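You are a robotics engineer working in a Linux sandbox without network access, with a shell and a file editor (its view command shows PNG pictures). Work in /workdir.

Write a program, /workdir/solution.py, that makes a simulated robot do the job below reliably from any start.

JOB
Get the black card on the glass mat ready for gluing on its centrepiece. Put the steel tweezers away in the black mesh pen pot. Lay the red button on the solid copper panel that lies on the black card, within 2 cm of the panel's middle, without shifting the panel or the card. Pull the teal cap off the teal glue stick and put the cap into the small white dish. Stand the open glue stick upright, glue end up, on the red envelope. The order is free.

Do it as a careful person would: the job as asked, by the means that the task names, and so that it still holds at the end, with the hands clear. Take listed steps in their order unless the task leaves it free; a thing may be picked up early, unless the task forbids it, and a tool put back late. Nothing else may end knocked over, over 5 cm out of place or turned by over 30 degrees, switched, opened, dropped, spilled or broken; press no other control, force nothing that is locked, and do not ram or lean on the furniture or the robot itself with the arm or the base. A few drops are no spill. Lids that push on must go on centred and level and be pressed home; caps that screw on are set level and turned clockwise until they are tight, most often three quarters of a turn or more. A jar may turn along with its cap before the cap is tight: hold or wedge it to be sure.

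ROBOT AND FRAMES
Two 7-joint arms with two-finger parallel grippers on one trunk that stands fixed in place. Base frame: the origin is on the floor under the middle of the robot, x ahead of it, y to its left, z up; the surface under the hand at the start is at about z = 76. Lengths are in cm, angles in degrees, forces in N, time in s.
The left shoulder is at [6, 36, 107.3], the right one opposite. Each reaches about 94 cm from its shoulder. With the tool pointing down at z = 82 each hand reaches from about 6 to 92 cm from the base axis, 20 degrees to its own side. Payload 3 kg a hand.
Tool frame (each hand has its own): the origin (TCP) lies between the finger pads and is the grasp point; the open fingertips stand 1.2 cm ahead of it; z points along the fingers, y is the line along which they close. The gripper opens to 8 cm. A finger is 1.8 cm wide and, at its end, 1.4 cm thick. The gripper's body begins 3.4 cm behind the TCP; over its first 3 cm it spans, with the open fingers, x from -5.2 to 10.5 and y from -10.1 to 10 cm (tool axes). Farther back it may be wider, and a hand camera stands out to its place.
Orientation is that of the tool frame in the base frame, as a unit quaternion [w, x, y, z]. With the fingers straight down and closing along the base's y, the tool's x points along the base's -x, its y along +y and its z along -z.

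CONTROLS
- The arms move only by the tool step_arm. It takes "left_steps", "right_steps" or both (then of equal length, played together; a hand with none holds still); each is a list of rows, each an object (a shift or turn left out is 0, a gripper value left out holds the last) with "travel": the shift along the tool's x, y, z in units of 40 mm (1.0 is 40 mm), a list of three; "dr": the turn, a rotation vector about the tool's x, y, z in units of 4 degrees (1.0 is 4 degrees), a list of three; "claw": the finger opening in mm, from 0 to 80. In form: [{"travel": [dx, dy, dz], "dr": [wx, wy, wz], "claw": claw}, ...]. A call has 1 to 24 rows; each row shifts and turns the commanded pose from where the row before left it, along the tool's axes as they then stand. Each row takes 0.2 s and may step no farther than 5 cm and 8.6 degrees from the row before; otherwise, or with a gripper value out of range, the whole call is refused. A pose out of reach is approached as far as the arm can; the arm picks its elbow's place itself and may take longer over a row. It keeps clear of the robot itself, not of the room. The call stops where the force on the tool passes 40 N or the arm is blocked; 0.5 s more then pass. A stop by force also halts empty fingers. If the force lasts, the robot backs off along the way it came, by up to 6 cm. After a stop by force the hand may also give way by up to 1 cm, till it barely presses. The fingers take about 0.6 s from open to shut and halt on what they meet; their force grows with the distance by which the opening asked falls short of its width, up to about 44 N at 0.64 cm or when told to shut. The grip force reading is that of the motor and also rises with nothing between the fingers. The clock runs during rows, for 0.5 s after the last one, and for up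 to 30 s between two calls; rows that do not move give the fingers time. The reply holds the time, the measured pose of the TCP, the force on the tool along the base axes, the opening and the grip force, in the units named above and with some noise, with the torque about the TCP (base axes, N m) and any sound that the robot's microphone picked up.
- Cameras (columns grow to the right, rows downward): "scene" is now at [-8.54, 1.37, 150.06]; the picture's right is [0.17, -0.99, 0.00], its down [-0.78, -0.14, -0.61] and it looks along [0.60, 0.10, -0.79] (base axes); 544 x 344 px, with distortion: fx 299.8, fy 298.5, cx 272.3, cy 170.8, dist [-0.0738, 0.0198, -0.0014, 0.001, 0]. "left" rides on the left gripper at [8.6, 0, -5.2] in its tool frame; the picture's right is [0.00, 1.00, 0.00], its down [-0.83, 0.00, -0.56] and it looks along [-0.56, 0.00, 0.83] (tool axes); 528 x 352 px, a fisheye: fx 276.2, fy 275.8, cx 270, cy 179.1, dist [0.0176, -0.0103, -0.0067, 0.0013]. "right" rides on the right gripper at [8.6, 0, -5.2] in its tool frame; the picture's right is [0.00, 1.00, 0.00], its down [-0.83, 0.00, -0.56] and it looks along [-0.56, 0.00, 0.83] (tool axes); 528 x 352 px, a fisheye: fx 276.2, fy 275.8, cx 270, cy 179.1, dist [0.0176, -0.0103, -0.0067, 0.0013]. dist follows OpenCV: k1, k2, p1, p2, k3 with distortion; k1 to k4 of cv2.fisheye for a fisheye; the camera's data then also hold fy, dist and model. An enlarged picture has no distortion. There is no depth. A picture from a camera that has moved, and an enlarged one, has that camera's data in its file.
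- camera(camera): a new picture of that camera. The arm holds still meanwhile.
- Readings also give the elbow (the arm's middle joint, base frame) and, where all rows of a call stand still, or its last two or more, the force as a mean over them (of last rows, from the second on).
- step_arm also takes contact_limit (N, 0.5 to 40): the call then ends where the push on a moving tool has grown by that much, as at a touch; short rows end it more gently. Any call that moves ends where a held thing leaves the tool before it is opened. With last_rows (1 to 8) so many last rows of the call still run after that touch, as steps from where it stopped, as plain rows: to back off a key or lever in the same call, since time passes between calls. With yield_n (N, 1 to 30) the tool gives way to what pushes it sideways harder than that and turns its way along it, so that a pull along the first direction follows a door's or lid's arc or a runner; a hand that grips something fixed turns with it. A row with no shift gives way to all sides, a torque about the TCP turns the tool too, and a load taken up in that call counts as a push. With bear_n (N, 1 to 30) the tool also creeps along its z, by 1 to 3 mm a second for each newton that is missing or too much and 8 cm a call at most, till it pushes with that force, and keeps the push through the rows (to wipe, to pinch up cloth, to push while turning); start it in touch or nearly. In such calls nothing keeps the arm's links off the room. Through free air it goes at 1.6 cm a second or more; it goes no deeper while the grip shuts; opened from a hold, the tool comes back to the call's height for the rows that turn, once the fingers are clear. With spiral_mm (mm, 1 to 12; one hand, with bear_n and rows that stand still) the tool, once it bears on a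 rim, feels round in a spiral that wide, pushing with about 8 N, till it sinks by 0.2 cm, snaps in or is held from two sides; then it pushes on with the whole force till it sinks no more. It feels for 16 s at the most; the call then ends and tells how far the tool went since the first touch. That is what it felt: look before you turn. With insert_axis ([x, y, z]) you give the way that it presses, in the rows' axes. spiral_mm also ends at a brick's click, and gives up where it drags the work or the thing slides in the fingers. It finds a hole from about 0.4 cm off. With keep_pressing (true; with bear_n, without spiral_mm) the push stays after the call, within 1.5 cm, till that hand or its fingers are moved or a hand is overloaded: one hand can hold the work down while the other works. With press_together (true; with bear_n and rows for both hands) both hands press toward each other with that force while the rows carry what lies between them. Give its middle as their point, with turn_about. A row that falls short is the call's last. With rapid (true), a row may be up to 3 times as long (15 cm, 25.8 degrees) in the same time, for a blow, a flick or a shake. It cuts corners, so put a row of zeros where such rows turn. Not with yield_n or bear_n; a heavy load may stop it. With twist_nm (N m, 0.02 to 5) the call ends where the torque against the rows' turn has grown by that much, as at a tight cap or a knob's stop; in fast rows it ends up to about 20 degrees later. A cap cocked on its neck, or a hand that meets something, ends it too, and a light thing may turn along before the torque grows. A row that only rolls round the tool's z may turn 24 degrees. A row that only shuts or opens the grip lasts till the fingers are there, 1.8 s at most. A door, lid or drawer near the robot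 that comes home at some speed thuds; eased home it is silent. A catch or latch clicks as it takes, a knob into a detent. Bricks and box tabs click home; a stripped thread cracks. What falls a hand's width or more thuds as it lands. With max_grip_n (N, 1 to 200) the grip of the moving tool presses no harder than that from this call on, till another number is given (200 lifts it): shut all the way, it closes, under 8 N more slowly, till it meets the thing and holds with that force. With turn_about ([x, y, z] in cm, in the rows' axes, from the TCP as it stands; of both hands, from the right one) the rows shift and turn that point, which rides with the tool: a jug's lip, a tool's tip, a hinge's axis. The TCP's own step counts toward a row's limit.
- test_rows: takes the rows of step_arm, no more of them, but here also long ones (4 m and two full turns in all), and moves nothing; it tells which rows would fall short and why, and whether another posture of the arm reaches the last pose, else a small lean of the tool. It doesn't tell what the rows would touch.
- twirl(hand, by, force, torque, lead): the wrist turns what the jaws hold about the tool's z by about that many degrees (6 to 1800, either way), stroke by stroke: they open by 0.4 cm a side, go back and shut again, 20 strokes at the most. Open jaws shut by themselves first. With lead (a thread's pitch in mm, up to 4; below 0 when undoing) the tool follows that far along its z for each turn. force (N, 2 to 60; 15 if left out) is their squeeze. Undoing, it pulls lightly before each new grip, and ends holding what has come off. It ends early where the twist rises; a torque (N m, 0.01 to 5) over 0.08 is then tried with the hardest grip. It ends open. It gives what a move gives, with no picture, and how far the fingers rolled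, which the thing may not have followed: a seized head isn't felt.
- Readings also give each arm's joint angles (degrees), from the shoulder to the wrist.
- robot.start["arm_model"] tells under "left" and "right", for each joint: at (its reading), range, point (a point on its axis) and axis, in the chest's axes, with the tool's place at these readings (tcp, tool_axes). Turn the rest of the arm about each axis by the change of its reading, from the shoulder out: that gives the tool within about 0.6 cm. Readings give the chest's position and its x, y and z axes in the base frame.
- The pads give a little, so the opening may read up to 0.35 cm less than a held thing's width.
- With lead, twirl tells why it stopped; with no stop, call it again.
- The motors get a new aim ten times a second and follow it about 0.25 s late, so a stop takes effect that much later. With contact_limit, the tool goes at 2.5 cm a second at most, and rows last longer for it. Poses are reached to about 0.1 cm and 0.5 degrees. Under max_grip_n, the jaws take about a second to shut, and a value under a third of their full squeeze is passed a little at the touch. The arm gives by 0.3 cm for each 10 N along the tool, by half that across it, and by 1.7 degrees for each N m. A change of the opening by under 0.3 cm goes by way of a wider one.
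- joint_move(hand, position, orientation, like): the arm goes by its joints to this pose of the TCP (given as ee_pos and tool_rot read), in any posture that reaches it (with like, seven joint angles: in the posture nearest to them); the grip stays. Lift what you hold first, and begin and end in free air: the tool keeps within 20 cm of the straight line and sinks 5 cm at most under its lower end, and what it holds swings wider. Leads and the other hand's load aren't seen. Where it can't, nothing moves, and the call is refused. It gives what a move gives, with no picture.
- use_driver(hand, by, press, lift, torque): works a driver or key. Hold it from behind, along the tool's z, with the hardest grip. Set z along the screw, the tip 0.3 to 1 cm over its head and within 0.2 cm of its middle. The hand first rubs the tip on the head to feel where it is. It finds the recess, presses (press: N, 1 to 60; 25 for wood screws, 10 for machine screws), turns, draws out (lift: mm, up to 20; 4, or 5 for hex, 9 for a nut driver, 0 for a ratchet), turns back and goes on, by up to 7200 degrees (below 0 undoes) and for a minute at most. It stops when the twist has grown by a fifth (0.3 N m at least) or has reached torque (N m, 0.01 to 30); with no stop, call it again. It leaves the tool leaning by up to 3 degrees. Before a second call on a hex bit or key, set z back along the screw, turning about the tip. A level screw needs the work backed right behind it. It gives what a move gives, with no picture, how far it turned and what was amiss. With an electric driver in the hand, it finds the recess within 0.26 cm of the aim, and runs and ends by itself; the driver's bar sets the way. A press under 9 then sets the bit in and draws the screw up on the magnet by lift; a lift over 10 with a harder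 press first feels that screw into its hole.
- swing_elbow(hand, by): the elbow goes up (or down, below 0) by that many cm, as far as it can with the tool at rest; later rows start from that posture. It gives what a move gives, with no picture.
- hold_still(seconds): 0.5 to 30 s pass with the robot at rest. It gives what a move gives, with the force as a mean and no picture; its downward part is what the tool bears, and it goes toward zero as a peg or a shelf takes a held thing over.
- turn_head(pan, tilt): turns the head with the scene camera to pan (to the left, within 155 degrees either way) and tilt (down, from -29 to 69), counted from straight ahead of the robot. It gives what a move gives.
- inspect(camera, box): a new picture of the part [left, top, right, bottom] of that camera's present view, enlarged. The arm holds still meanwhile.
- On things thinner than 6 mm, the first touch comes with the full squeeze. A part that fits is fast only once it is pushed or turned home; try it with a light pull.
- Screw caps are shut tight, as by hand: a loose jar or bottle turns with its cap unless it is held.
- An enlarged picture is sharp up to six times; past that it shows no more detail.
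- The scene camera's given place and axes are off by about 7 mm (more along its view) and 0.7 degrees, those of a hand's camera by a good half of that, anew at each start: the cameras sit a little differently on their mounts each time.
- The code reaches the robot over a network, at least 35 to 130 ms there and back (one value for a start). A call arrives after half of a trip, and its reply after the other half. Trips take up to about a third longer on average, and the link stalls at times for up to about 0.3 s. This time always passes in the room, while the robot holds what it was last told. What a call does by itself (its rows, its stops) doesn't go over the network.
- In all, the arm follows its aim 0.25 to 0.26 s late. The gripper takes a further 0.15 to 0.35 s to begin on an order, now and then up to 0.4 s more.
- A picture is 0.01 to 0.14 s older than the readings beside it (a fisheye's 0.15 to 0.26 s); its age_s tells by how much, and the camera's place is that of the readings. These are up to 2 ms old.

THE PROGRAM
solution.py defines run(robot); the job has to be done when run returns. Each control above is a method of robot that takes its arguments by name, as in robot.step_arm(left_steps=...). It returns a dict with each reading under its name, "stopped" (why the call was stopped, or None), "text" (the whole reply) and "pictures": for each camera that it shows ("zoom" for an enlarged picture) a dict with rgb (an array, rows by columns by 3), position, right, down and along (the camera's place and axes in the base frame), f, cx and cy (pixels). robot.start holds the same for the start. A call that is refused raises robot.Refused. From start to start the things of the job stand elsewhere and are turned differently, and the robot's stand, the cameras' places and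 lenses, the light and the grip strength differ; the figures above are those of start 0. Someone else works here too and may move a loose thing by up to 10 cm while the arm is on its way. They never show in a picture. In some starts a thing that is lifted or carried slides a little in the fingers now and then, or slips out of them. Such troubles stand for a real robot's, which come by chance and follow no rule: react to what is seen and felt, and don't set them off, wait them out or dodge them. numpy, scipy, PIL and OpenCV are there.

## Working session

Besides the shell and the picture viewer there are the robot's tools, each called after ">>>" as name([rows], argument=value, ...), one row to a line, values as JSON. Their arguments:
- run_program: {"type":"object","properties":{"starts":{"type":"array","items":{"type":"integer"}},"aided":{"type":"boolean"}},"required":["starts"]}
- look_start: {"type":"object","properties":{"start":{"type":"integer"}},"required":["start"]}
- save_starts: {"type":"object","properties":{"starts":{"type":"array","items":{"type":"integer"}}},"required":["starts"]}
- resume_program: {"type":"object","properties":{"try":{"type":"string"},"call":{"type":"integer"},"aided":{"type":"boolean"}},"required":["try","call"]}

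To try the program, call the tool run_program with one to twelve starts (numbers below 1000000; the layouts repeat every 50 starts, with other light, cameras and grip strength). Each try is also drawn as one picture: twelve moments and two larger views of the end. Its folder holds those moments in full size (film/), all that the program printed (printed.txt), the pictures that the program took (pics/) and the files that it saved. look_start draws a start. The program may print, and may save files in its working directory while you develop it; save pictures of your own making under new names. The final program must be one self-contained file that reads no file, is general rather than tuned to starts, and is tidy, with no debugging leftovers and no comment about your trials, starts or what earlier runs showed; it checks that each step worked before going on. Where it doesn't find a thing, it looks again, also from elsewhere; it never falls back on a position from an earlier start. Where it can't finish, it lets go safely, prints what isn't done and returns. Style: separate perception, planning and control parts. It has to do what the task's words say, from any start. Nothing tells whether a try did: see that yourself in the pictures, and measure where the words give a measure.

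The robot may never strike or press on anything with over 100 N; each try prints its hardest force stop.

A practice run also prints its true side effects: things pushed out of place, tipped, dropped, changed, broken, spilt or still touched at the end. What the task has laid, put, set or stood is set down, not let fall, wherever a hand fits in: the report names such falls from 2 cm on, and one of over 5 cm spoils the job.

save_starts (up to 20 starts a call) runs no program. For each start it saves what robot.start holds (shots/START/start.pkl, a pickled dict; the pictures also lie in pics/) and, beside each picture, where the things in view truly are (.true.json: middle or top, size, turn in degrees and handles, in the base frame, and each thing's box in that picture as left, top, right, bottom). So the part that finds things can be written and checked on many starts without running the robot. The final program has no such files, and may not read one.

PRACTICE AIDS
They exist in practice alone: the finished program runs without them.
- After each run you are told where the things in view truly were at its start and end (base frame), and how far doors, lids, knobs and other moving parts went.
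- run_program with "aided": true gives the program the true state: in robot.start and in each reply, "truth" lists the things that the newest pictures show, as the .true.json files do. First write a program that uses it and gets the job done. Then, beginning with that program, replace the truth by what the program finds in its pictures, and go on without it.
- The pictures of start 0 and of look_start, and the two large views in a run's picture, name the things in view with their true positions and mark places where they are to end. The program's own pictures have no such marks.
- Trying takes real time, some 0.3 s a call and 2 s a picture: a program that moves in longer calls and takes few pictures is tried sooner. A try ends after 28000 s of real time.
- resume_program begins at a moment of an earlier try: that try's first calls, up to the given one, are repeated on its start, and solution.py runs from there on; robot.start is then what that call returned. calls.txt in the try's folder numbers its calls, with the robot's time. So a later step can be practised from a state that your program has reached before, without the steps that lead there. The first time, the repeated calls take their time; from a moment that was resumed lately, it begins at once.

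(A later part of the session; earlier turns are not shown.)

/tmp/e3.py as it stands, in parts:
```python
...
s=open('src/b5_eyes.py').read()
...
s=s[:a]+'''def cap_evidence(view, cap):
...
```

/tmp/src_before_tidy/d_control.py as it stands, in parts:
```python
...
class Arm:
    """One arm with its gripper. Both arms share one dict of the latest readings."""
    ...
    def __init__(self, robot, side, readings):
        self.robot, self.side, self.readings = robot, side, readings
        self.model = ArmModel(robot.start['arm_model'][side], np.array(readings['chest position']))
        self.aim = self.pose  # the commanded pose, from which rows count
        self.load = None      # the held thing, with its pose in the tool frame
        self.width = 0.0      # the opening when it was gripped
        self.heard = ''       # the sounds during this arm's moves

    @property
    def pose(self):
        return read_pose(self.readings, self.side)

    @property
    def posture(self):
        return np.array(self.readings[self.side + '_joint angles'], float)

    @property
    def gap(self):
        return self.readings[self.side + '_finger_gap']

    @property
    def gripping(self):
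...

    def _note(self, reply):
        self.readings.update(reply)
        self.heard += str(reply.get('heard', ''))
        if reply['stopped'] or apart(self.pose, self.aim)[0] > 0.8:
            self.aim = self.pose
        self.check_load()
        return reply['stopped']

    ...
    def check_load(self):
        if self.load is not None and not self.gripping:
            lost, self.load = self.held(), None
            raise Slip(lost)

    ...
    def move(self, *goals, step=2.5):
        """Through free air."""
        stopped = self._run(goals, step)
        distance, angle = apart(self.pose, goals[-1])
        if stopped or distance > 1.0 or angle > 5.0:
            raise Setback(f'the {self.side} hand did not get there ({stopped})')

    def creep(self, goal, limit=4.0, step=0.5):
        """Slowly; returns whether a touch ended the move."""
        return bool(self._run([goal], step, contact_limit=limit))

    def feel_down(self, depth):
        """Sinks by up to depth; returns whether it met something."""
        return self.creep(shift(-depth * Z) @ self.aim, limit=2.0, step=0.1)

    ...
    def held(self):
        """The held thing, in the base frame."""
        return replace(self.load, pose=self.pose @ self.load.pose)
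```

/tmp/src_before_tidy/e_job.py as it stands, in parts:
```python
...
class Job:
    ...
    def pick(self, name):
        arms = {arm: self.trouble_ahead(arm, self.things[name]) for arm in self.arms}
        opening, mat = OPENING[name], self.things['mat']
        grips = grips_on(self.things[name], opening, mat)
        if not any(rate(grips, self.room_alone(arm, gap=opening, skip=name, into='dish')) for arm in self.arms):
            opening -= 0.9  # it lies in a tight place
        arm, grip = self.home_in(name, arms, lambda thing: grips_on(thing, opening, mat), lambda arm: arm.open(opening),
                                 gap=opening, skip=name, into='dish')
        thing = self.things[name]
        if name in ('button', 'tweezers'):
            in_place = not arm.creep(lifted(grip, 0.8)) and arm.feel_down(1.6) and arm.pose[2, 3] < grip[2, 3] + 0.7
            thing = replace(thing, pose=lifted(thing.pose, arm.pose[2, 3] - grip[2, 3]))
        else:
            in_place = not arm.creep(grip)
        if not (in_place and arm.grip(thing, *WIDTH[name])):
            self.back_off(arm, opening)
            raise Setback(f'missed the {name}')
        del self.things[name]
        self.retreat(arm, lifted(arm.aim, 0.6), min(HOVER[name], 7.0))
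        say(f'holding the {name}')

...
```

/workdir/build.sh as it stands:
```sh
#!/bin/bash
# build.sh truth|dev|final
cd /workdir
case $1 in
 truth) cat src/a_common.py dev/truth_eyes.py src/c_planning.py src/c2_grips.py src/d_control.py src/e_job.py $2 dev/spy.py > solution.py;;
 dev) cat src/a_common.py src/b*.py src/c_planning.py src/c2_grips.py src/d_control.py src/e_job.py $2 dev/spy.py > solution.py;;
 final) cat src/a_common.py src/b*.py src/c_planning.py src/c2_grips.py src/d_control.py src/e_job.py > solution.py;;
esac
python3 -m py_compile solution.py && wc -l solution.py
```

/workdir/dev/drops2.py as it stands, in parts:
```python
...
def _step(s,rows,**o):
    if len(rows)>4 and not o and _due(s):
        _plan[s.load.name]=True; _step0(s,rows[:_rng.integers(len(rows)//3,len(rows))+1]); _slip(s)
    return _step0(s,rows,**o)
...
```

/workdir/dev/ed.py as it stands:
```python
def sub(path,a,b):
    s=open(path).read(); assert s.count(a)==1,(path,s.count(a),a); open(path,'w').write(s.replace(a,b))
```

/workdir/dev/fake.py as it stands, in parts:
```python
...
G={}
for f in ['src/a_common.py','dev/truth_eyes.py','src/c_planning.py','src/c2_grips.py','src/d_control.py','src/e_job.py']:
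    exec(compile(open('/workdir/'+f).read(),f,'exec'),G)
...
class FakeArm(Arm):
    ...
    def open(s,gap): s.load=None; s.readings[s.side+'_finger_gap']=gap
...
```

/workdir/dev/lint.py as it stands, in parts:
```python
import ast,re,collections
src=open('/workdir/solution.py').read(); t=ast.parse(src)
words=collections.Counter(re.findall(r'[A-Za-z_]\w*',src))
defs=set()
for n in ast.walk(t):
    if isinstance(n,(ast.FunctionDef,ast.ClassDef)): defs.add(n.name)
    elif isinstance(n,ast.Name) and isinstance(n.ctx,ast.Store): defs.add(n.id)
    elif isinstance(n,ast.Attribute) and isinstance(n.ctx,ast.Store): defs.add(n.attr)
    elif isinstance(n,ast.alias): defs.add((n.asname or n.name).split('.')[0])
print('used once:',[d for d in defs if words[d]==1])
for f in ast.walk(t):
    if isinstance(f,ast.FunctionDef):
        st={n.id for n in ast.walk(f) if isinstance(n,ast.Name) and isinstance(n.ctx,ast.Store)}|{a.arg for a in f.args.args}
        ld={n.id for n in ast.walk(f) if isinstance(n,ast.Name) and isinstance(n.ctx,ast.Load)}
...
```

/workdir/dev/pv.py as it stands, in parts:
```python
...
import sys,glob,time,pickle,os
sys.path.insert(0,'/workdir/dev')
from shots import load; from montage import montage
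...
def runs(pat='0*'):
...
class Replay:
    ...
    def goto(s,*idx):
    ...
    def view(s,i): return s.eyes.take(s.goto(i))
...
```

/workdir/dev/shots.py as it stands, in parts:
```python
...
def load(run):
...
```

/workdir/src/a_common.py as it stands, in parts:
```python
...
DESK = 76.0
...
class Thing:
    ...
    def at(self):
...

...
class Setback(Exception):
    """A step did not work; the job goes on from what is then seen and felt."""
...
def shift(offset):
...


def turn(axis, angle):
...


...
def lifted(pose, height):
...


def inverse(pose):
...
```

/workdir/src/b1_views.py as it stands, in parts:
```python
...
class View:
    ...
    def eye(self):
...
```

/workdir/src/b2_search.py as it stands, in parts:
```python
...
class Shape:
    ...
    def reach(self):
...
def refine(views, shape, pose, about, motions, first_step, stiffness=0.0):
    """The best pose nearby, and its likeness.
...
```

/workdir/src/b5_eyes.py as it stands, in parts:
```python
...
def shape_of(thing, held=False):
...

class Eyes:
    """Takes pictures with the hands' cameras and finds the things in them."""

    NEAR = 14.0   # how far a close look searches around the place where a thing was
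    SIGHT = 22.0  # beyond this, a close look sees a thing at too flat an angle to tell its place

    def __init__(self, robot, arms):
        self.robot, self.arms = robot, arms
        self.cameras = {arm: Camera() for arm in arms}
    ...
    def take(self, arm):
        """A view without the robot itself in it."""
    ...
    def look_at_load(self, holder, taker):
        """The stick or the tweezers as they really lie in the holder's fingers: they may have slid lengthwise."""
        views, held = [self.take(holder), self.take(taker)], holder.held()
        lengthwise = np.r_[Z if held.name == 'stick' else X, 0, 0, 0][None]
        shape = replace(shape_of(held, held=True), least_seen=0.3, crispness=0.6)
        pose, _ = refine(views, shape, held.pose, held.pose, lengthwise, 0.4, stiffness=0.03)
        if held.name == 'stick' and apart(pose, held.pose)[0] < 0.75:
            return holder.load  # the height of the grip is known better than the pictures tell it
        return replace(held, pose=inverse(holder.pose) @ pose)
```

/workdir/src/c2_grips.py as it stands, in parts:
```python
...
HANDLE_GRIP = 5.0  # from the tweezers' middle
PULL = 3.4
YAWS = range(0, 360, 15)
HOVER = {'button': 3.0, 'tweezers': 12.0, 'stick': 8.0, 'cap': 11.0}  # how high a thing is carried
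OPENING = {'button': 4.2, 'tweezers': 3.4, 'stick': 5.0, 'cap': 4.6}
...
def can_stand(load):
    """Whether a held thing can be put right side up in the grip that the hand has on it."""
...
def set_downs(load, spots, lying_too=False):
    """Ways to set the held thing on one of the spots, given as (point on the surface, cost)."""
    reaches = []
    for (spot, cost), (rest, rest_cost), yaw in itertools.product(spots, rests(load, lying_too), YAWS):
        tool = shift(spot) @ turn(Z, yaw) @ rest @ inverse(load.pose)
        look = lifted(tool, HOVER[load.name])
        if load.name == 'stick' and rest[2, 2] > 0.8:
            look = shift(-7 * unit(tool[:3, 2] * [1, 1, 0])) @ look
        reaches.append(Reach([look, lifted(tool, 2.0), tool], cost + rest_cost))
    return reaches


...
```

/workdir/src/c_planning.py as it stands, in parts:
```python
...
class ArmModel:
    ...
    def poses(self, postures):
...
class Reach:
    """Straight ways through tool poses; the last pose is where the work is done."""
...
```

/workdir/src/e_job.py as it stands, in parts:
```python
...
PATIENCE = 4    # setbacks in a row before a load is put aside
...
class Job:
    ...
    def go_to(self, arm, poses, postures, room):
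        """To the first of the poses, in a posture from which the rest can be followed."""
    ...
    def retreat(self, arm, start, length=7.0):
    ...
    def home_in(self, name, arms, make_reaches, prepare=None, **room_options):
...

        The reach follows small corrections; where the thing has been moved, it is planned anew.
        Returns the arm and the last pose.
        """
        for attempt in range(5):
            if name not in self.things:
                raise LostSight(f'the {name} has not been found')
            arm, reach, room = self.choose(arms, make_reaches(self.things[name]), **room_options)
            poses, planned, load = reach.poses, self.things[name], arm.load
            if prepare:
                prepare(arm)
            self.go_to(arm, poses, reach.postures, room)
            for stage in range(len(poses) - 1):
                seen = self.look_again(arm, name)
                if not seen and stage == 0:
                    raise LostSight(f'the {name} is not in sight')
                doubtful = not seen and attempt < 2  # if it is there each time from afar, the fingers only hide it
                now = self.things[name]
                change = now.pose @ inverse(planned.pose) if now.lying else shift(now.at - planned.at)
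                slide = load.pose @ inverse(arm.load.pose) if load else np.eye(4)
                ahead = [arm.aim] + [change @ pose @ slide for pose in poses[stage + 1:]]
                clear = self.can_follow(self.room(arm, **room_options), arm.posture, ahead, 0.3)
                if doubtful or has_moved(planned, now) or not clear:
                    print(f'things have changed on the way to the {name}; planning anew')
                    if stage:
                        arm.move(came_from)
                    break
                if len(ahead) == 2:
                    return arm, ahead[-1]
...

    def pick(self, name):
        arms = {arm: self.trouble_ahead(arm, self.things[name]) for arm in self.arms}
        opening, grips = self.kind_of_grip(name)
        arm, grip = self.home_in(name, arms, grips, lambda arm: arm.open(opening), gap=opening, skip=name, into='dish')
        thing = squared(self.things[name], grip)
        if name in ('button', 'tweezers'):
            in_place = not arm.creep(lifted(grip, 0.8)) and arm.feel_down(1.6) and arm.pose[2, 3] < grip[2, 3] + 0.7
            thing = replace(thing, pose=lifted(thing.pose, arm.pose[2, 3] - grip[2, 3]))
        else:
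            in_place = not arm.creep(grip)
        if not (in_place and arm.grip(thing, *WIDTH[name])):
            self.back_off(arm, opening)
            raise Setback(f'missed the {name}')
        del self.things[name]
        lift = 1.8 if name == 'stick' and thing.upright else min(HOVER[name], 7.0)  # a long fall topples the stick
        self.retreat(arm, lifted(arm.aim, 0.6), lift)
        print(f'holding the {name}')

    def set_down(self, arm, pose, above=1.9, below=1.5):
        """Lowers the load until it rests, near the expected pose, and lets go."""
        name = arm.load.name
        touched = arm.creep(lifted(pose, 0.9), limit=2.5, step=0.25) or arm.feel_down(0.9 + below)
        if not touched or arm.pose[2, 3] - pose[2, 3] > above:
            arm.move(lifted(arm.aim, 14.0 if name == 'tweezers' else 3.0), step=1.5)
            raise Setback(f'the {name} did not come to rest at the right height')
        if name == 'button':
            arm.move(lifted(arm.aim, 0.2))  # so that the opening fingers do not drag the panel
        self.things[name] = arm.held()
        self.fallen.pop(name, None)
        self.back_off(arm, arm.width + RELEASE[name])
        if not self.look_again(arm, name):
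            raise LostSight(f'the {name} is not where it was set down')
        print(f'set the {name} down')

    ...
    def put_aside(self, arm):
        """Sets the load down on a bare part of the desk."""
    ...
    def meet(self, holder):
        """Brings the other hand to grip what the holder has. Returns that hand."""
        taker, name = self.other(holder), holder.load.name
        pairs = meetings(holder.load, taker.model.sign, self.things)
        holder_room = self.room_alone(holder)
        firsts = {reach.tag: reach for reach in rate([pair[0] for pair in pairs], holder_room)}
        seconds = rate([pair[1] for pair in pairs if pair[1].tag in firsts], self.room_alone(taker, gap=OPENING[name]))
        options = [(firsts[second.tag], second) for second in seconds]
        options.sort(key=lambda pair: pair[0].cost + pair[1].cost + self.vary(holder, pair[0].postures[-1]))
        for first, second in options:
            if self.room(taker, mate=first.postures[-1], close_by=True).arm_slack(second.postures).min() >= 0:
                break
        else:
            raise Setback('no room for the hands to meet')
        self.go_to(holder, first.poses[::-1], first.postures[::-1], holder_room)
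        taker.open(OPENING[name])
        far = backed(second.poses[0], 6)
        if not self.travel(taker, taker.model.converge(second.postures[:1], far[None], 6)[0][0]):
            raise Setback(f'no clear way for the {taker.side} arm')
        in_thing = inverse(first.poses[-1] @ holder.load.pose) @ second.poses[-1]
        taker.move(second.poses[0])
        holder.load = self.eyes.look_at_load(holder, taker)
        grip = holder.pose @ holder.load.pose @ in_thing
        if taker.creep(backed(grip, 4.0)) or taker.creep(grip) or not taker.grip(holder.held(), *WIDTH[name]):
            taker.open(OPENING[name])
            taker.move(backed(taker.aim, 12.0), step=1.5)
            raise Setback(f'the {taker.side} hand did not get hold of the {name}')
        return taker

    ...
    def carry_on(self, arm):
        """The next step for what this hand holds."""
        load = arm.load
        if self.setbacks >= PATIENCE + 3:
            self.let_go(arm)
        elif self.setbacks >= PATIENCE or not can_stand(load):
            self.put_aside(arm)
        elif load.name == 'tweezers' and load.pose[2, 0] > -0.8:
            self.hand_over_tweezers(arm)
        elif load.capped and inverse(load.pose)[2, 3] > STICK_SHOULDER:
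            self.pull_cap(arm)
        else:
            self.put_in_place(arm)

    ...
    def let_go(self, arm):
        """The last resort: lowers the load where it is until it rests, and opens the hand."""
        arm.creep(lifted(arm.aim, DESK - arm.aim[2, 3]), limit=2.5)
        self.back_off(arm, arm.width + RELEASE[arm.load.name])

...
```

```bash
cd /workdir && for r in 458 511 470; do echo == $r; grep -v locate runs/037_start$r/calls.log | grep -B1 -A2 REFUSED | cut -c1-190; done; echo; grep -c REFUSED runs/03[0-6]*/printed.txt | grep -v ":0"
```

```text
== 458
114 t=256.1 joint_move swing>travel><genexpr>>swing left [46.23, 21.6, 89.06] gap 2.38 F [-0.2, 0.0, -1.2] J [3, 3, 3, 150, -103, -4, -128]  
115 joint_move REFUSED it found no way there; nothing moved
116 t=259.1 joint_move swing>travel><genexpr>>swing right [48.75, -24.24, 99.31] gap 2.37 F [0.0, -0.1, 0.8] J [4, -16, 7, 152, 43, 38, 17]  
117 t=261.1 joint_move swing>travel><genexpr>>swing right [35.98, -54.05, 99.99] gap 2.36 F [0.6, 0.4, -0.8] J [-24, -30, -8, 160, -5, 50, -27]  
--
147 t=333.8 joint_move swing>travel><genexpr>>swing right [47.88, 7.9, 95.15] gap 5.05 F [-0.3, 0.2, 0.7] J [34, 26, 22, 102, -37, 73, 33]  
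148 joint_move REFUSED it found no way there; nothing moved
149 t=336.9 step_arm go_to>swing>travel>move right [29.69, 28.63, 90.78] gap 5.05 F [0.3, 0.2, -0.5] J [56, 34, 20, 99, -44, 48, 96]  
150 t=336.9 camera home_in>look_again>close_look>take
== 511
108 t=243.8 joint_move swing>travel><genexpr>>swing left [29.26, 36.96, 93.56] gap 2.41 F [0.7, 0.2, 0.1] J [40, -43, -54, 165, -24, 72, -134]  
109 joint_move REFUSED it found no way there; nothing moved
110 t=247.1 joint_move swing>travel><genexpr>>swing right [53.39, -20.52, 100.36] gap 2.32 F [-0.1, 0.2, -0.7] J [4, -9, 11, 144, 42, 33, 20]  
111 t=249.0 joint_move swing>travel><genexpr>>swing right [35.97, -53.96, 100.01] gap 2.35 F [1.2, 0.0, -0.3] J [-23, -30, -8, 160, -6, 51, -27]  
112 joint_move REFUSED it found no way there; nothing moved
113 t=256.5 step_arm put_in_place>home_in>go_to>move left [34.69, 20.63, 88.46] gap 2.41 F [-0.1, 0.1, -0.8] J [52, 29, -24, 121, 5, 103, -10]  
114 t=256.5 camera home_in>look_again>close_look>take | stick in left: off [-0.05 -0.02 -0.22] tilt 1 | cap in right: off [ 0.14 -0.02  0.12] tilt 45
== 470
97 t=219.1 joint_move swing>travel><genexpr>>swing right [60.62, -47.51, 97.82] gap 2.42 F [0.9, 0.7, -0.3] J [-20, 5, -1, 135, -90, 1, -172]  
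98 joint_move REFUSED it found no way there; nothing moved
99 t=220.4 joint_move swing>travel><genexpr>>swing left [35.99, 54.03, 99.97] gap 1.91 F [-0.3, 0.1, -0.6] J [-23, -30, -8, 160, -5, 50, -27]  
100 joint_move REFUSED it found no way there; nothing moved
101 joint_move REFUSED it found no way there; nothing moved
102 t=224.7 joint_move swing>travel><genexpr>>swing left [35.99, 54.03, 99.97] gap 1.91 F [-0.5, 0.2, -0.6] J [-23, -30, -8, 160, -5, 50, -27]  
103 joint_move REFUSED it found no way there; nothing moved
104 t=232.9 step_arm pull_cap>meet>go_to>move right [40.02, 8.27, 89.74] gap 2.42 F [-0.3, 0.1, -0.2] J [3, 24, 42, 128, -127, 6, -82]  
105 t=234.7 step_arm pull_cap>meet>go_to>move right [35.97, 19.91, 88.03] gap 2.42 F [-0.5, 0.0, 0.1] J [10, 40, 48, 116, -133, 13, -77]  

runs/032_start417/printed.txt:6
runs/033_start402/printed.txt:1
runs/033_start405/printed.txt:6
runs/036_start450/printed.txt:4
runs/036_start457/printed.txt:4
```

```bash
cd /workdir && for r in 032_start417 033_start402 033_start405 036_start450; do echo == $r; grep -v locate runs/$r/calls.log | grep -B1 -A1 REFUSED | cut -c1-190; done; dev/py - <<'E'
from pv import *
R=Replay('037_start527'); m=R.arms['right'].model; print(R.d['arm_model']['right']['range']); print(m.low,m.high)
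E
```

```text
== 032_start417
81 t=196.7 step_arm put_in_place>home_in>go_to>move left [43.58, -5.97, 97.32] gap 0.88 F [0.0, 0.0, -0.1] J [67, 22, -14, 103, 165, -33, 108]  
82 joint_move REFUSED it found no way there; nothing moved
83 t=199.2 joint_move swing>travel><genexpr>>swing right [35.99, -53.95, 100.02] gap 2.96 F [-0.1, 1.0, -0.8] J [-24, -30, -7, 160, -5, 51, -27]  
84 joint_move REFUSED it found no way there; nothing moved
85 joint_move REFUSED it found no way there; nothing moved
86 t=201.6 joint_move swing>travel><genexpr>>swing right [35.99, -53.95, 100.02] gap 2.96 F [-0.1, -0.2, -1.0] J [-24, -30, -7, 160, -5, 51, -27]  
87 joint_move REFUSED it found no way there; nothing moved
88 joint_move REFUSED it found no way there; nothing moved
89 t=204.6 joint_move swing>travel><genexpr>>swing right [35.99, -53.95, 100.02] gap 2.96 F [-0.1, 0.2, -0.7] J [-24, -30, -7, 160, -5, 51, -27]  
90 joint_move REFUSED it found no way there; nothing moved
91 t=214.8 joint_move swing>travel><genexpr>>swing left [53.42, 0.54, 99.66] gap 0.88 F [-0.4, -0.3, -0.8] J [52, 10, -9, 121, 141, -1, 88]  
== 033_start402
22 t=67.8 step_arm work>pick>home_in>open right [46.0, -8.01, 99.0] gap 4.17 F [-0.4, -0.3, 0.0] J [29, -4, 6, 136, 1, 48, -146]  
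23 joint_move REFUSED it found no way there; nothing moved
24 t=72.7 step_arm go_to>swing>travel>move right [25.3, 27.81, 91.29] gap 4.17 F [-0.1, 0.4, 0.2] J [44, 36, 34, 98, -24, 53, -92]  
== 033_start405
159 t=389.3 joint_move travel><genexpr>>_swing>swing right [36.14, 14.88, 96.27] gap 4.99 F [0.0, -0.2, -0.2] J [52, 29, 17, 95, -28, 84, -63]  
160 joint_move REFUSED it found no way there; nothing moved
161 t=392.1 step_arm go_to>swing>travel>move right [34.01, 21.47, 94.45] gap 4.99 F [-0.1, 0.5, -0.1] J [38, 58, 57, 72, -64, 112, -33]  
162 joint_move REFUSED it found no way there; nothing moved
163 t=396.5 step_arm go_to>swing>travel>move right [34.02, 21.47, 94.47] gap 4.99 F [-0.1, -0.3, 0.3] J [38, 58, 57, 72, -64, 112, -33]  
164 joint_move REFUSED it found no way there; nothing moved
165 t=401.1 step_arm go_to>swing>travel>move right [34.02, 21.46, 94.47] gap 4.99 F [-0.1, -0.3, 0.4] J [38, 58, 57, 72, -64, 112, -33]  
166 joint_move REFUSED it found no way there; nothing moved
167 t=405.7 step_arm go_to>swing>travel>move right [34.02, 21.47, 94.47] gap 4.99 F [0.3, 0.1, 0.1] J [38, 58, 57, 72, -64, 112, -33]  
168 joint_move REFUSED it found no way there; nothing moved
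169 t=410.6 step_arm go_to>swing>travel>move right [34.02, 21.46, 94.47] gap 4.99 F [-0.1, -0.2, -1.3] J [38, 58, 57, 72, -64, 112, -33]  
170 joint_move REFUSED it found no way there; nothing moved
171 t=415.6 step_arm go_to>swing>travel>move right [34.02, 21.47, 94.47] gap 4.99 F [0.1, -1.1, -0.7] J [38, 58, 57, 72, -64, 112, -33]  
== 036_start450
90 t=204.4 joint_move swing>travel><genexpr>>swing right [58.76, -49.71, 97.62] gap 2.38 F [0.1, 0.0, -0.3] J [-7, 2, -15, 139, -81, 4, -179]  
91 joint_move REFUSED it found no way there; nothing moved
92 t=205.7 joint_move swing>travel><genexpr>>swing left [35.99, 54.03, 99.99] gap 1.88 F [0.0, 0.3, -0.4] J [-23, -30, -8, 160, -5, 50, -27]  
93 joint_move REFUSED it found no way there; nothing moved
94 joint_move REFUSED it found no way there; nothing moved
95 t=210.0 joint_move swing>travel><genexpr>>swing left [35.99, 54.03, 99.99] gap 1.88 F [0.8, 0.3, -0.4] J [-23, -30, -8, 160, -5, 50, -27]  
96 joint_move REFUSED it found no way there; nothing moved
97 t=215.6 joint_move swing>travel><genexpr>>swing right [63.05, -13.37, 95.68] gap 2.38 F [-0.2, -0.2, 0.3] J [8, 16, 6, 125, -87, 0, -145]  
[[-164.0, 164.0], [-99.0, 99.0], [-164.0, 164.0], [6.0, 174.0], [-164.0, 164.0], [-33.0, 179.0], [-209.0, 119.0]]
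[-159.  -94. -159.   36. -159.  -28. -204.] [159.  94. 159. 169. 159. 174. 114.]
```

```bash
cd /workdir && cat > /tmp/e6.py <<'E'
import sys; sys.path.insert(0,'/workdir/dev')
from ed import sub
sub('src/d_control.py','''    def _note(self, reply):''','''    @property
    def barely_gripping(self):
        """Whether the capped stick has slid down to the fingertips' corners, which then sink deeper into it."""
        return self.load is not None and self.load.capped and self.gap < self.width - 0.06

    def _note(self, reply):''')
sub('src/c2_grips.py','''        reaches.append(Reach([look, lifted(tool, 2.0), tool], cost + rest_cost))''','''        reaches.append(Reach([look, lifted(tool, min(MOST_SLIDE, HOVER[load.name] - 1)), tool], cost + rest_cost))''')
sub('src/c2_grips.py','''PULL = 3.4
''','''PULL = 3.4
MOST_SLIDE = 3.2  # of a load in the fingers
''')
sub('src/e_job.py','''    def set_down(self, arm, pose, above=1.9, below=1.5):''','''    def set_down(self, arm, pose):''')
sub('src/e_job.py','''arm.feel_down(0.9 + below)
        if not touched or arm.pose[2, 3] - pose[2, 3] > above:''','''arm.feel_down(2.4)
        if not touched or arm.pose[2, 3] - pose[2, 3] > MOST_SLIDE - 0.2:''')
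sub('src/e_job.py','''        self.retreat(arm, lifted(arm.aim, 0.6), lift)
''','''        self.retreat(arm, lifted(arm.aim, 0.6), lift)
        if arm.barely_gripping:
            self.let_go(arm)
            raise Setback(f'the {name} slid in the fingers')
''')
sub('src/e_job.py','''        self.go_to(holder, first.poses[::-1], first.postures[::-1], holder_room)
''','''        self.go_to(holder, first.poses[::-1], first.postures[::-1], holder_room)
        if holder.barely_gripping:
            raise Setback(f'the {name} slid in the fingers')
''')
sub('src/e_job.py','''elif self.setbacks >= PATIENCE or not can_stand(load):''','''elif self.setbacks >= PATIENCE or arm.barely_gripping or not can_stand(load):''')
sub('src/e_job.py','''        """The last resort: lowers the load where it is until it rests, and opens the hand."""
        arm.creep(lifted(arm.aim, DESK - arm.aim[2, 3]), limit=2.5)
''','''        """Lowers the load where it is until it rests, and opens the hand."""
        arm.creep(lifted(arm.aim, DESK - arm.aim[2, 3]), limit=2.5)
        self.things[arm.load.name] = arm.held()
''')
sub('src/e_job.py','''poses, planned, load = reach.poses, self.things[name], arm.load''','''poses, planned = reach.poses, self.things[name]''')
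sub('src/e_job.py','''                slide = load.pose @ inverse(arm.load.pose) if load else np.eye(4)
                ahead = [arm.aim] + [change @ pose @ slide for pose in poses[stage + 1:]]''','''                ahead = [arm.aim] + [change @ pose for pose in poses[stage + 1:]]''')
E
python3 /tmp/e6.py; grep -n "\.load = \|\.load, " src/*.py; grep -v locate runs/031_start114/calls.log | sed -n '/^12[3-9] /p;/^13[0-9] /p' | cut -c1-200
```

```text
src/d_control.py:21:        self.load = None      # the held thing, with its pose in the tool frame
src/d_control.py:59:            lost, self.load = self.held(), None
src/d_control.py:111:        self.load = None
src/d_control.py:121:        self.load = replace(thing, pose=inverse(self.pose) @ thing.pose)
src/d_control.py:127:        return replace(self.load, pose=self.pose @ self.load.pose)
src/e_job.py:54:        return Room(things, arm.model, gap or arm.gap, arm.load, balls, not close_by, into)
src/e_job.py:274:        _, pose = self.home_in(name, {arm: 0.0}, lambda place: ways_to_place(arm.load, place),
src/e_job.py:281:        _, reach, room = self.choose({arm: 0.0}, ways_aside(arm.load, self.things, rooms))
src/e_job.py:291:        pairs = meetings(holder.load, taker.model.sign, self.things)
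src/e_job.py:311:        holder.load = self.eyes.look_at_load(holder, taker)
src/e_job.py:329:        holder.load, holder.heard, axis = None, '', stick.pose[:3, 2]
src/e_job.py:340:        holder.load, taker.load.capped = cap if parted else whole, not parted
123 t=312.0 camera home_in>look_again>close_look>take
124 t=315.1 step_arm _run_code>work>pick>creep right [55.06, -18.12, 84.46] gap 5.04 F [0.3, 0.4, 0.8] J [23, 34, 8, 107, -34, 79, -25]  
125 t=316.3 step_arm _run_code>work>pick>grip right [55.07, -18.15, 84.43] gap 2.36 F [-0.1, 0.8, 0.0] J [23, 34, 8, 107, -34, 79, -25]  
126 t=318.1 step_arm work>pick>retreat>move right [55.02, -18.29, 92.09] gap 2.28 F [0.5, 1.0, -0.5] J [23, 26, 9, 107, -33, 85, -29]  
127 t=327.2 step_arm pull_cap>meet>go_to>move right [37.68, 16.92, 95.05] gap 2.29 F [0.3, -0.4, -0.2] J [38, 15, 19, 124, 74, 28, 67]  
128 t=328.8 step_arm pull_cap>meet>go_to>move right [36.13, 20.05, 87.9] gap 2.29 F [0.0, 0.2, -0.2] J [45, 28, 20, 117, 103, 12, 51]  
129 t=330.0 step_arm carry_on>pull_cap>meet>open left [36.03, 54.01, 100.0] gap 4.96 F [0.4, 0.3, 0.3] J [-24, -30, -8, 159, -5, 51, -27]  
130 t=332.4 joint_move meet>travel><genexpr>>swing left [36.02, 32.21, 88.39] gap 4.96 F [0.0, 0.8, -0.6] J [-14, 6, -10, 157, 62, 78, 15]  
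131 t=333.6 step_arm carry_on>pull_cap>meet>move left [36.04, 26.65, 86.45] gap 4.96 F [0.1, -0.6, 0.4] J [-9, 8, -5, 159, 72, 74, 12]  
132 t=333.6 camera pull_cap>meet>look_at_load>take | stick in right: off [-0.13  0.    0.11] tilt 0
133 t=333.6 camera pull_cap>meet>look_at_load>take | stick in right: off [-0.13  0.    0.11] tilt 0
134 t=336.7 step_arm carry_on>pull_cap>meet>creep left [36.13, 23.86, 85.28] gap 4.96 F [-0.2, -0.3, -0.7] J [-7, 11, -2, 159, 78, 72, 10]  
135 t=338.9 step_arm carry_on>pull_cap>meet>creep left [36.16, 20.04, 83.93] gap 4.96 F [-1.1, 0.1, 0.2] J [-3, 14, 2, 158, 86, 70, 8]  
136 t=340.8 step_arm carry_on>pull_cap>meet>grip left [36.15, 20.03, 83.93] gap 2.36 F [-1.3, -0.5, 0.4] J [-3, 14, 2, 158, 86, 70, 8]  
137 t=342.4 step_arm work>carry_on>pull_cap>move right [36.08, 20.08, 88.92] gap 2.29 F [0.5, 0.5, 0.4] J [44, 26, 21, 118, 100, 12, 53]  pop
138 t=344.0 step_arm work>carry_on>pull_cap>move right [36.03, 20.03, 91.44] gap 2.28 F [-0.6, 0.6, 0.2] J [44, 23, 21, 120, 95, 12, 60]  
139 t=345.6 step_arm work>carry_on>pull_cap>move right [35.95, 15.68, 95.62] gap 2.28 F [0.4, 0.0, 0.0] J [41, 12, 21, 129, 90, 16, 66]  
```

```bash
cd /workdir && cat > /tmp/e7.py <<'E'
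import sys; sys.path.insert(0,'/workdir/dev')
from ed import sub
sub('src/d_control.py','''    @property
    def barely_gripping(self):
        """Whether the capped stick has slid down to the fingertips' corners, which then sink deeper into it."""
        return self.load is not None and self.load.capped and self.gap < self.width - 0.06

''','')
sub('src/e_job.py','''        if arm.barely_gripping:
            self.let_go(arm)''','''        if self.barely_holds(arm):
            self.let_go(arm)''')
sub('src/e_job.py','''        if holder.barely_gripping:
            raise''','''        if self.barely_holds(holder):
            self.put_aside(holder)
            raise''')
sub('src/e_job.py',' or arm.barely_gripping or ',' or ')
sub('src/e_job.py','''    def pick(self, name):''','''    def barely_holds(self, arm):
        """Whether the capped stick has slid down to the fingertips' corners, which then sink deeper into it."""
        return arm.load.capped and arm.gap < arm.width - 0.05 and self.eyes.hangs_low(arm)

    def pick(self, name):''')
sub('src/b5_eyes.py','''        views, held = [self.take(holder), self.take(taker)], holder.held()
        lengthwise = np.r_[Z if held.name == 'stick' else X, 0, 0, 0][None]
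        shape = replace(shape_of(held, held=True), least_seen=0.3, crispness=0.6)
        pose, _ = refine(views, shape, held.pose, held.pose, lengthwise, 0.4, stiffness=0.03)
''','''        held = holder.held()
        pose, _ = fit_lengthwise([self.take(holder), self.take(taker)], held)
''')
sub('src/b5_eyes.py','''        return replace(held, pose=inverse(holder.pose) @ pose)
''','''        return replace(held, pose=inverse(holder.pose) @ pose)

    def hangs_low(self, arm):
        """Whether the held stick is seen far lower in the fingers than it was gripped."""
        views, held = [self.take(arm)], arm.held()
        return fit_lengthwise(views, held, -2.7)[1] > fit_lengthwise(views, held)[1]
''')
sub('src/b5_eyes.py','''class Eyes:''','''def fit_lengthwise(views, held, slide=0.0):
    """The pose and likeness of the held stick or tweezers, if they have slid by about so much along themselves."""
    axis = Z if held.name == 'stick' else X
    shape = replace(shape_of(held, held=True), least_seen=0.3, crispness=0.6)
    start = held.pose @ shift(slide * axis)
    return refine(views, shape, start, start, np.r_[axis, 0, 0, 0][None], 0.4, stiffness=0.03)


class Eyes:''')
E
python3 /tmp/e7.py; ./build.sh final; python3 dev/lint.py; cat > dev/t60.py <<'E'
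from pv import *
for run in runs('03[1-7]*'):
    try: R=Replay(run)
    except Exception as e: print(run,'x',e); continue
    idx=[i for i,sh in enumerate(R.shots) if 'look_at_load' in sh['stack'] and sh['side'] in sh['loads'] and sh['loads'][sh['side']][0]=='stick']
    for i in idx:
        v=[R.view(i)]; held=R.goto(i).held(); a,b=fit_lengthwise(v,held,-2.7)[1],fit_lengthwise(v,held)[1]
        print(run,R.shots[i]['n'],f'{a:.2f} {b:.2f}','LOW'*int(a>b))
E
dev/py dev/t60.py
```

```text
2107 solution.py
used once: []
2108 lines; >120: 0 >130: 0
031_start114 132 0.34 0.70 
031_start209 94 0.36 0.70 
031_start214 96 0.42 0.76 
031_start276 105 0.37 0.69 
031_start315 95 0.36 0.69 
031_start318 96 0.26 0.62 
031_start322 92 0.39 0.56 
031_start359 96 0.35 0.71 
031_start360 101 0.34 0.64 
032_start276 95 0.23 0.52 
032_start351 95 0.42 0.70 
032_start401 97 0.27 0.64 
032_start413 93 0.43 0.71 
032_start417 158 0.26 0.70 
032_start426 97 0.37 0.73 
033_start402 169 0.74 0.55 LOW
033_start402 218 0.33 0.68 
033_start408 129 0.43 0.75 
033_start411 160 0.38 0.75 
033_start417 211 0.28 0.70 
033_start419 139 0.42 0.72 
033_start424 255 0.40 0.74 
033_start426 205 0.25 0.68 
034_start315 91 0.37 0.67 
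034_start322 95 0.34 0.69 
035_start408 80 0.44 0.75 
036_start450 104 0.27 0.63 
036_start453 91 0.49 0.73 
036_start457 104 0.29 0.66 
036_start458 193 0.38 0.74 
036_start462 101 0.42 0.76 
036_start470 98 0.40 0.75 
037_start458 102 0.42 0.72 
037_start470 110 0.37 0.72 
037_start503 88 0.41 0.76 
037_start511 99 0.40 0.69 
037_start524 99 0.38 0.70 
037_start527 117 0.81 0.48 LOW
```

```bash
cd /workdir && cat > /tmp/e8.py <<'E'
import sys; sys.path.insert(0,'/workdir/dev')
from ed import sub
sub('src/e_job.py','''        lift = 1.8 if name == 'stick' and thing.upright else min(HOVER[name], 7.0)  # a long fall topples the stick
        self.retreat(arm, lifted(arm.aim, 0.6), lift)
''','''        self.retreat(arm, lifted(arm.aim, 0.6), min(HOVER[name], 7.0))
''')
E
python3 /tmp/e8.py; cat > dev/drops4.py <<'E'

# ---- dev: forced slides and a forced fall of the capped stick
import os
_rng=np.random.default_rng(int.from_bytes(os.urandom(4),'little'))
_n=len(os.listdir('/tmp/turns')); open(f'/tmp/turns/{_n}','w') if os.path.isdir('/tmp/turns') else None
E
cat > dev/drops4.py <<'E'

# ---- dev: forced slides and a forced fall of the capped stick
import os
_rng=np.random.default_rng(int.from_bytes(os.urandom(4),'little'))
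_mode=[str(_rng.choice(['lift','meet','fall'],p=[.25,.25,.5]))]; _skip=[]
_grip0,_barely0,_carry0=Arm.grip,Job.barely_holds,Job.carry_on
def _grip(s,thing,*a):
    ok=_grip0(s,thing,*a)
    if ok and thing.capped and thing.upright and _mode and _mode[0]!='fall':
        m=_mode.pop(); print('!! forced slide',m); load=s.load; s.load=None
        s._step([{'claw':32.0}]); s.move(lifted(s.aim,2.15),step=0.5); s._step([{'claw':0.0}]); s.load=load; print('!! gap',s.gap,s.width)
        if m=='meet': _skip.append(1)
    return ok
def _barely(s,arm):
    if _skip: _skip.pop(); return False
    return _barely0(s,arm)
_low=set()
def _carry(s,arm):
    if arm.load.capped and _mode and _mode[0]=='fall':
        _mode.pop(); arm.move(lifted(arm.aim,_rng.uniform(0,3))@turn(Y,_rng.uniform(-25,25))@turn(X,_rng.uniform(-20,20))); print('!! forced slip',arm.held().at.round(1))
        arm.robot.step_arm(**{arm.side+'_steps':[{'claw':10*(arm.gap+1.5)}]})
        rep=arm.robot.step_arm(**{arm.side+'_steps':[{'claw':0.0}]}); arm.readings.update(rep); arm.aim=arm.pose; arm.check_load()
    if arm.load.name in('stick','cap') and not arm.load.capped and arm.load.name not in _low:
        _low.add(arm.load.name); d=_rng.uniform(-1.2,2.6 if arm.load.name=='stick' else 1.5); print('!! believed higher by',round(d,1),arm.load.name); arm.load.pose=arm.load.pose@shift(d*Z)
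    return _carry0(s,arm)
Arm.grip,Job.barely_holds,Job.carry_on=_grip,_barely,_carry
E
./build.sh dev dev/drops4.py
```

```text
2201 solution.py
```

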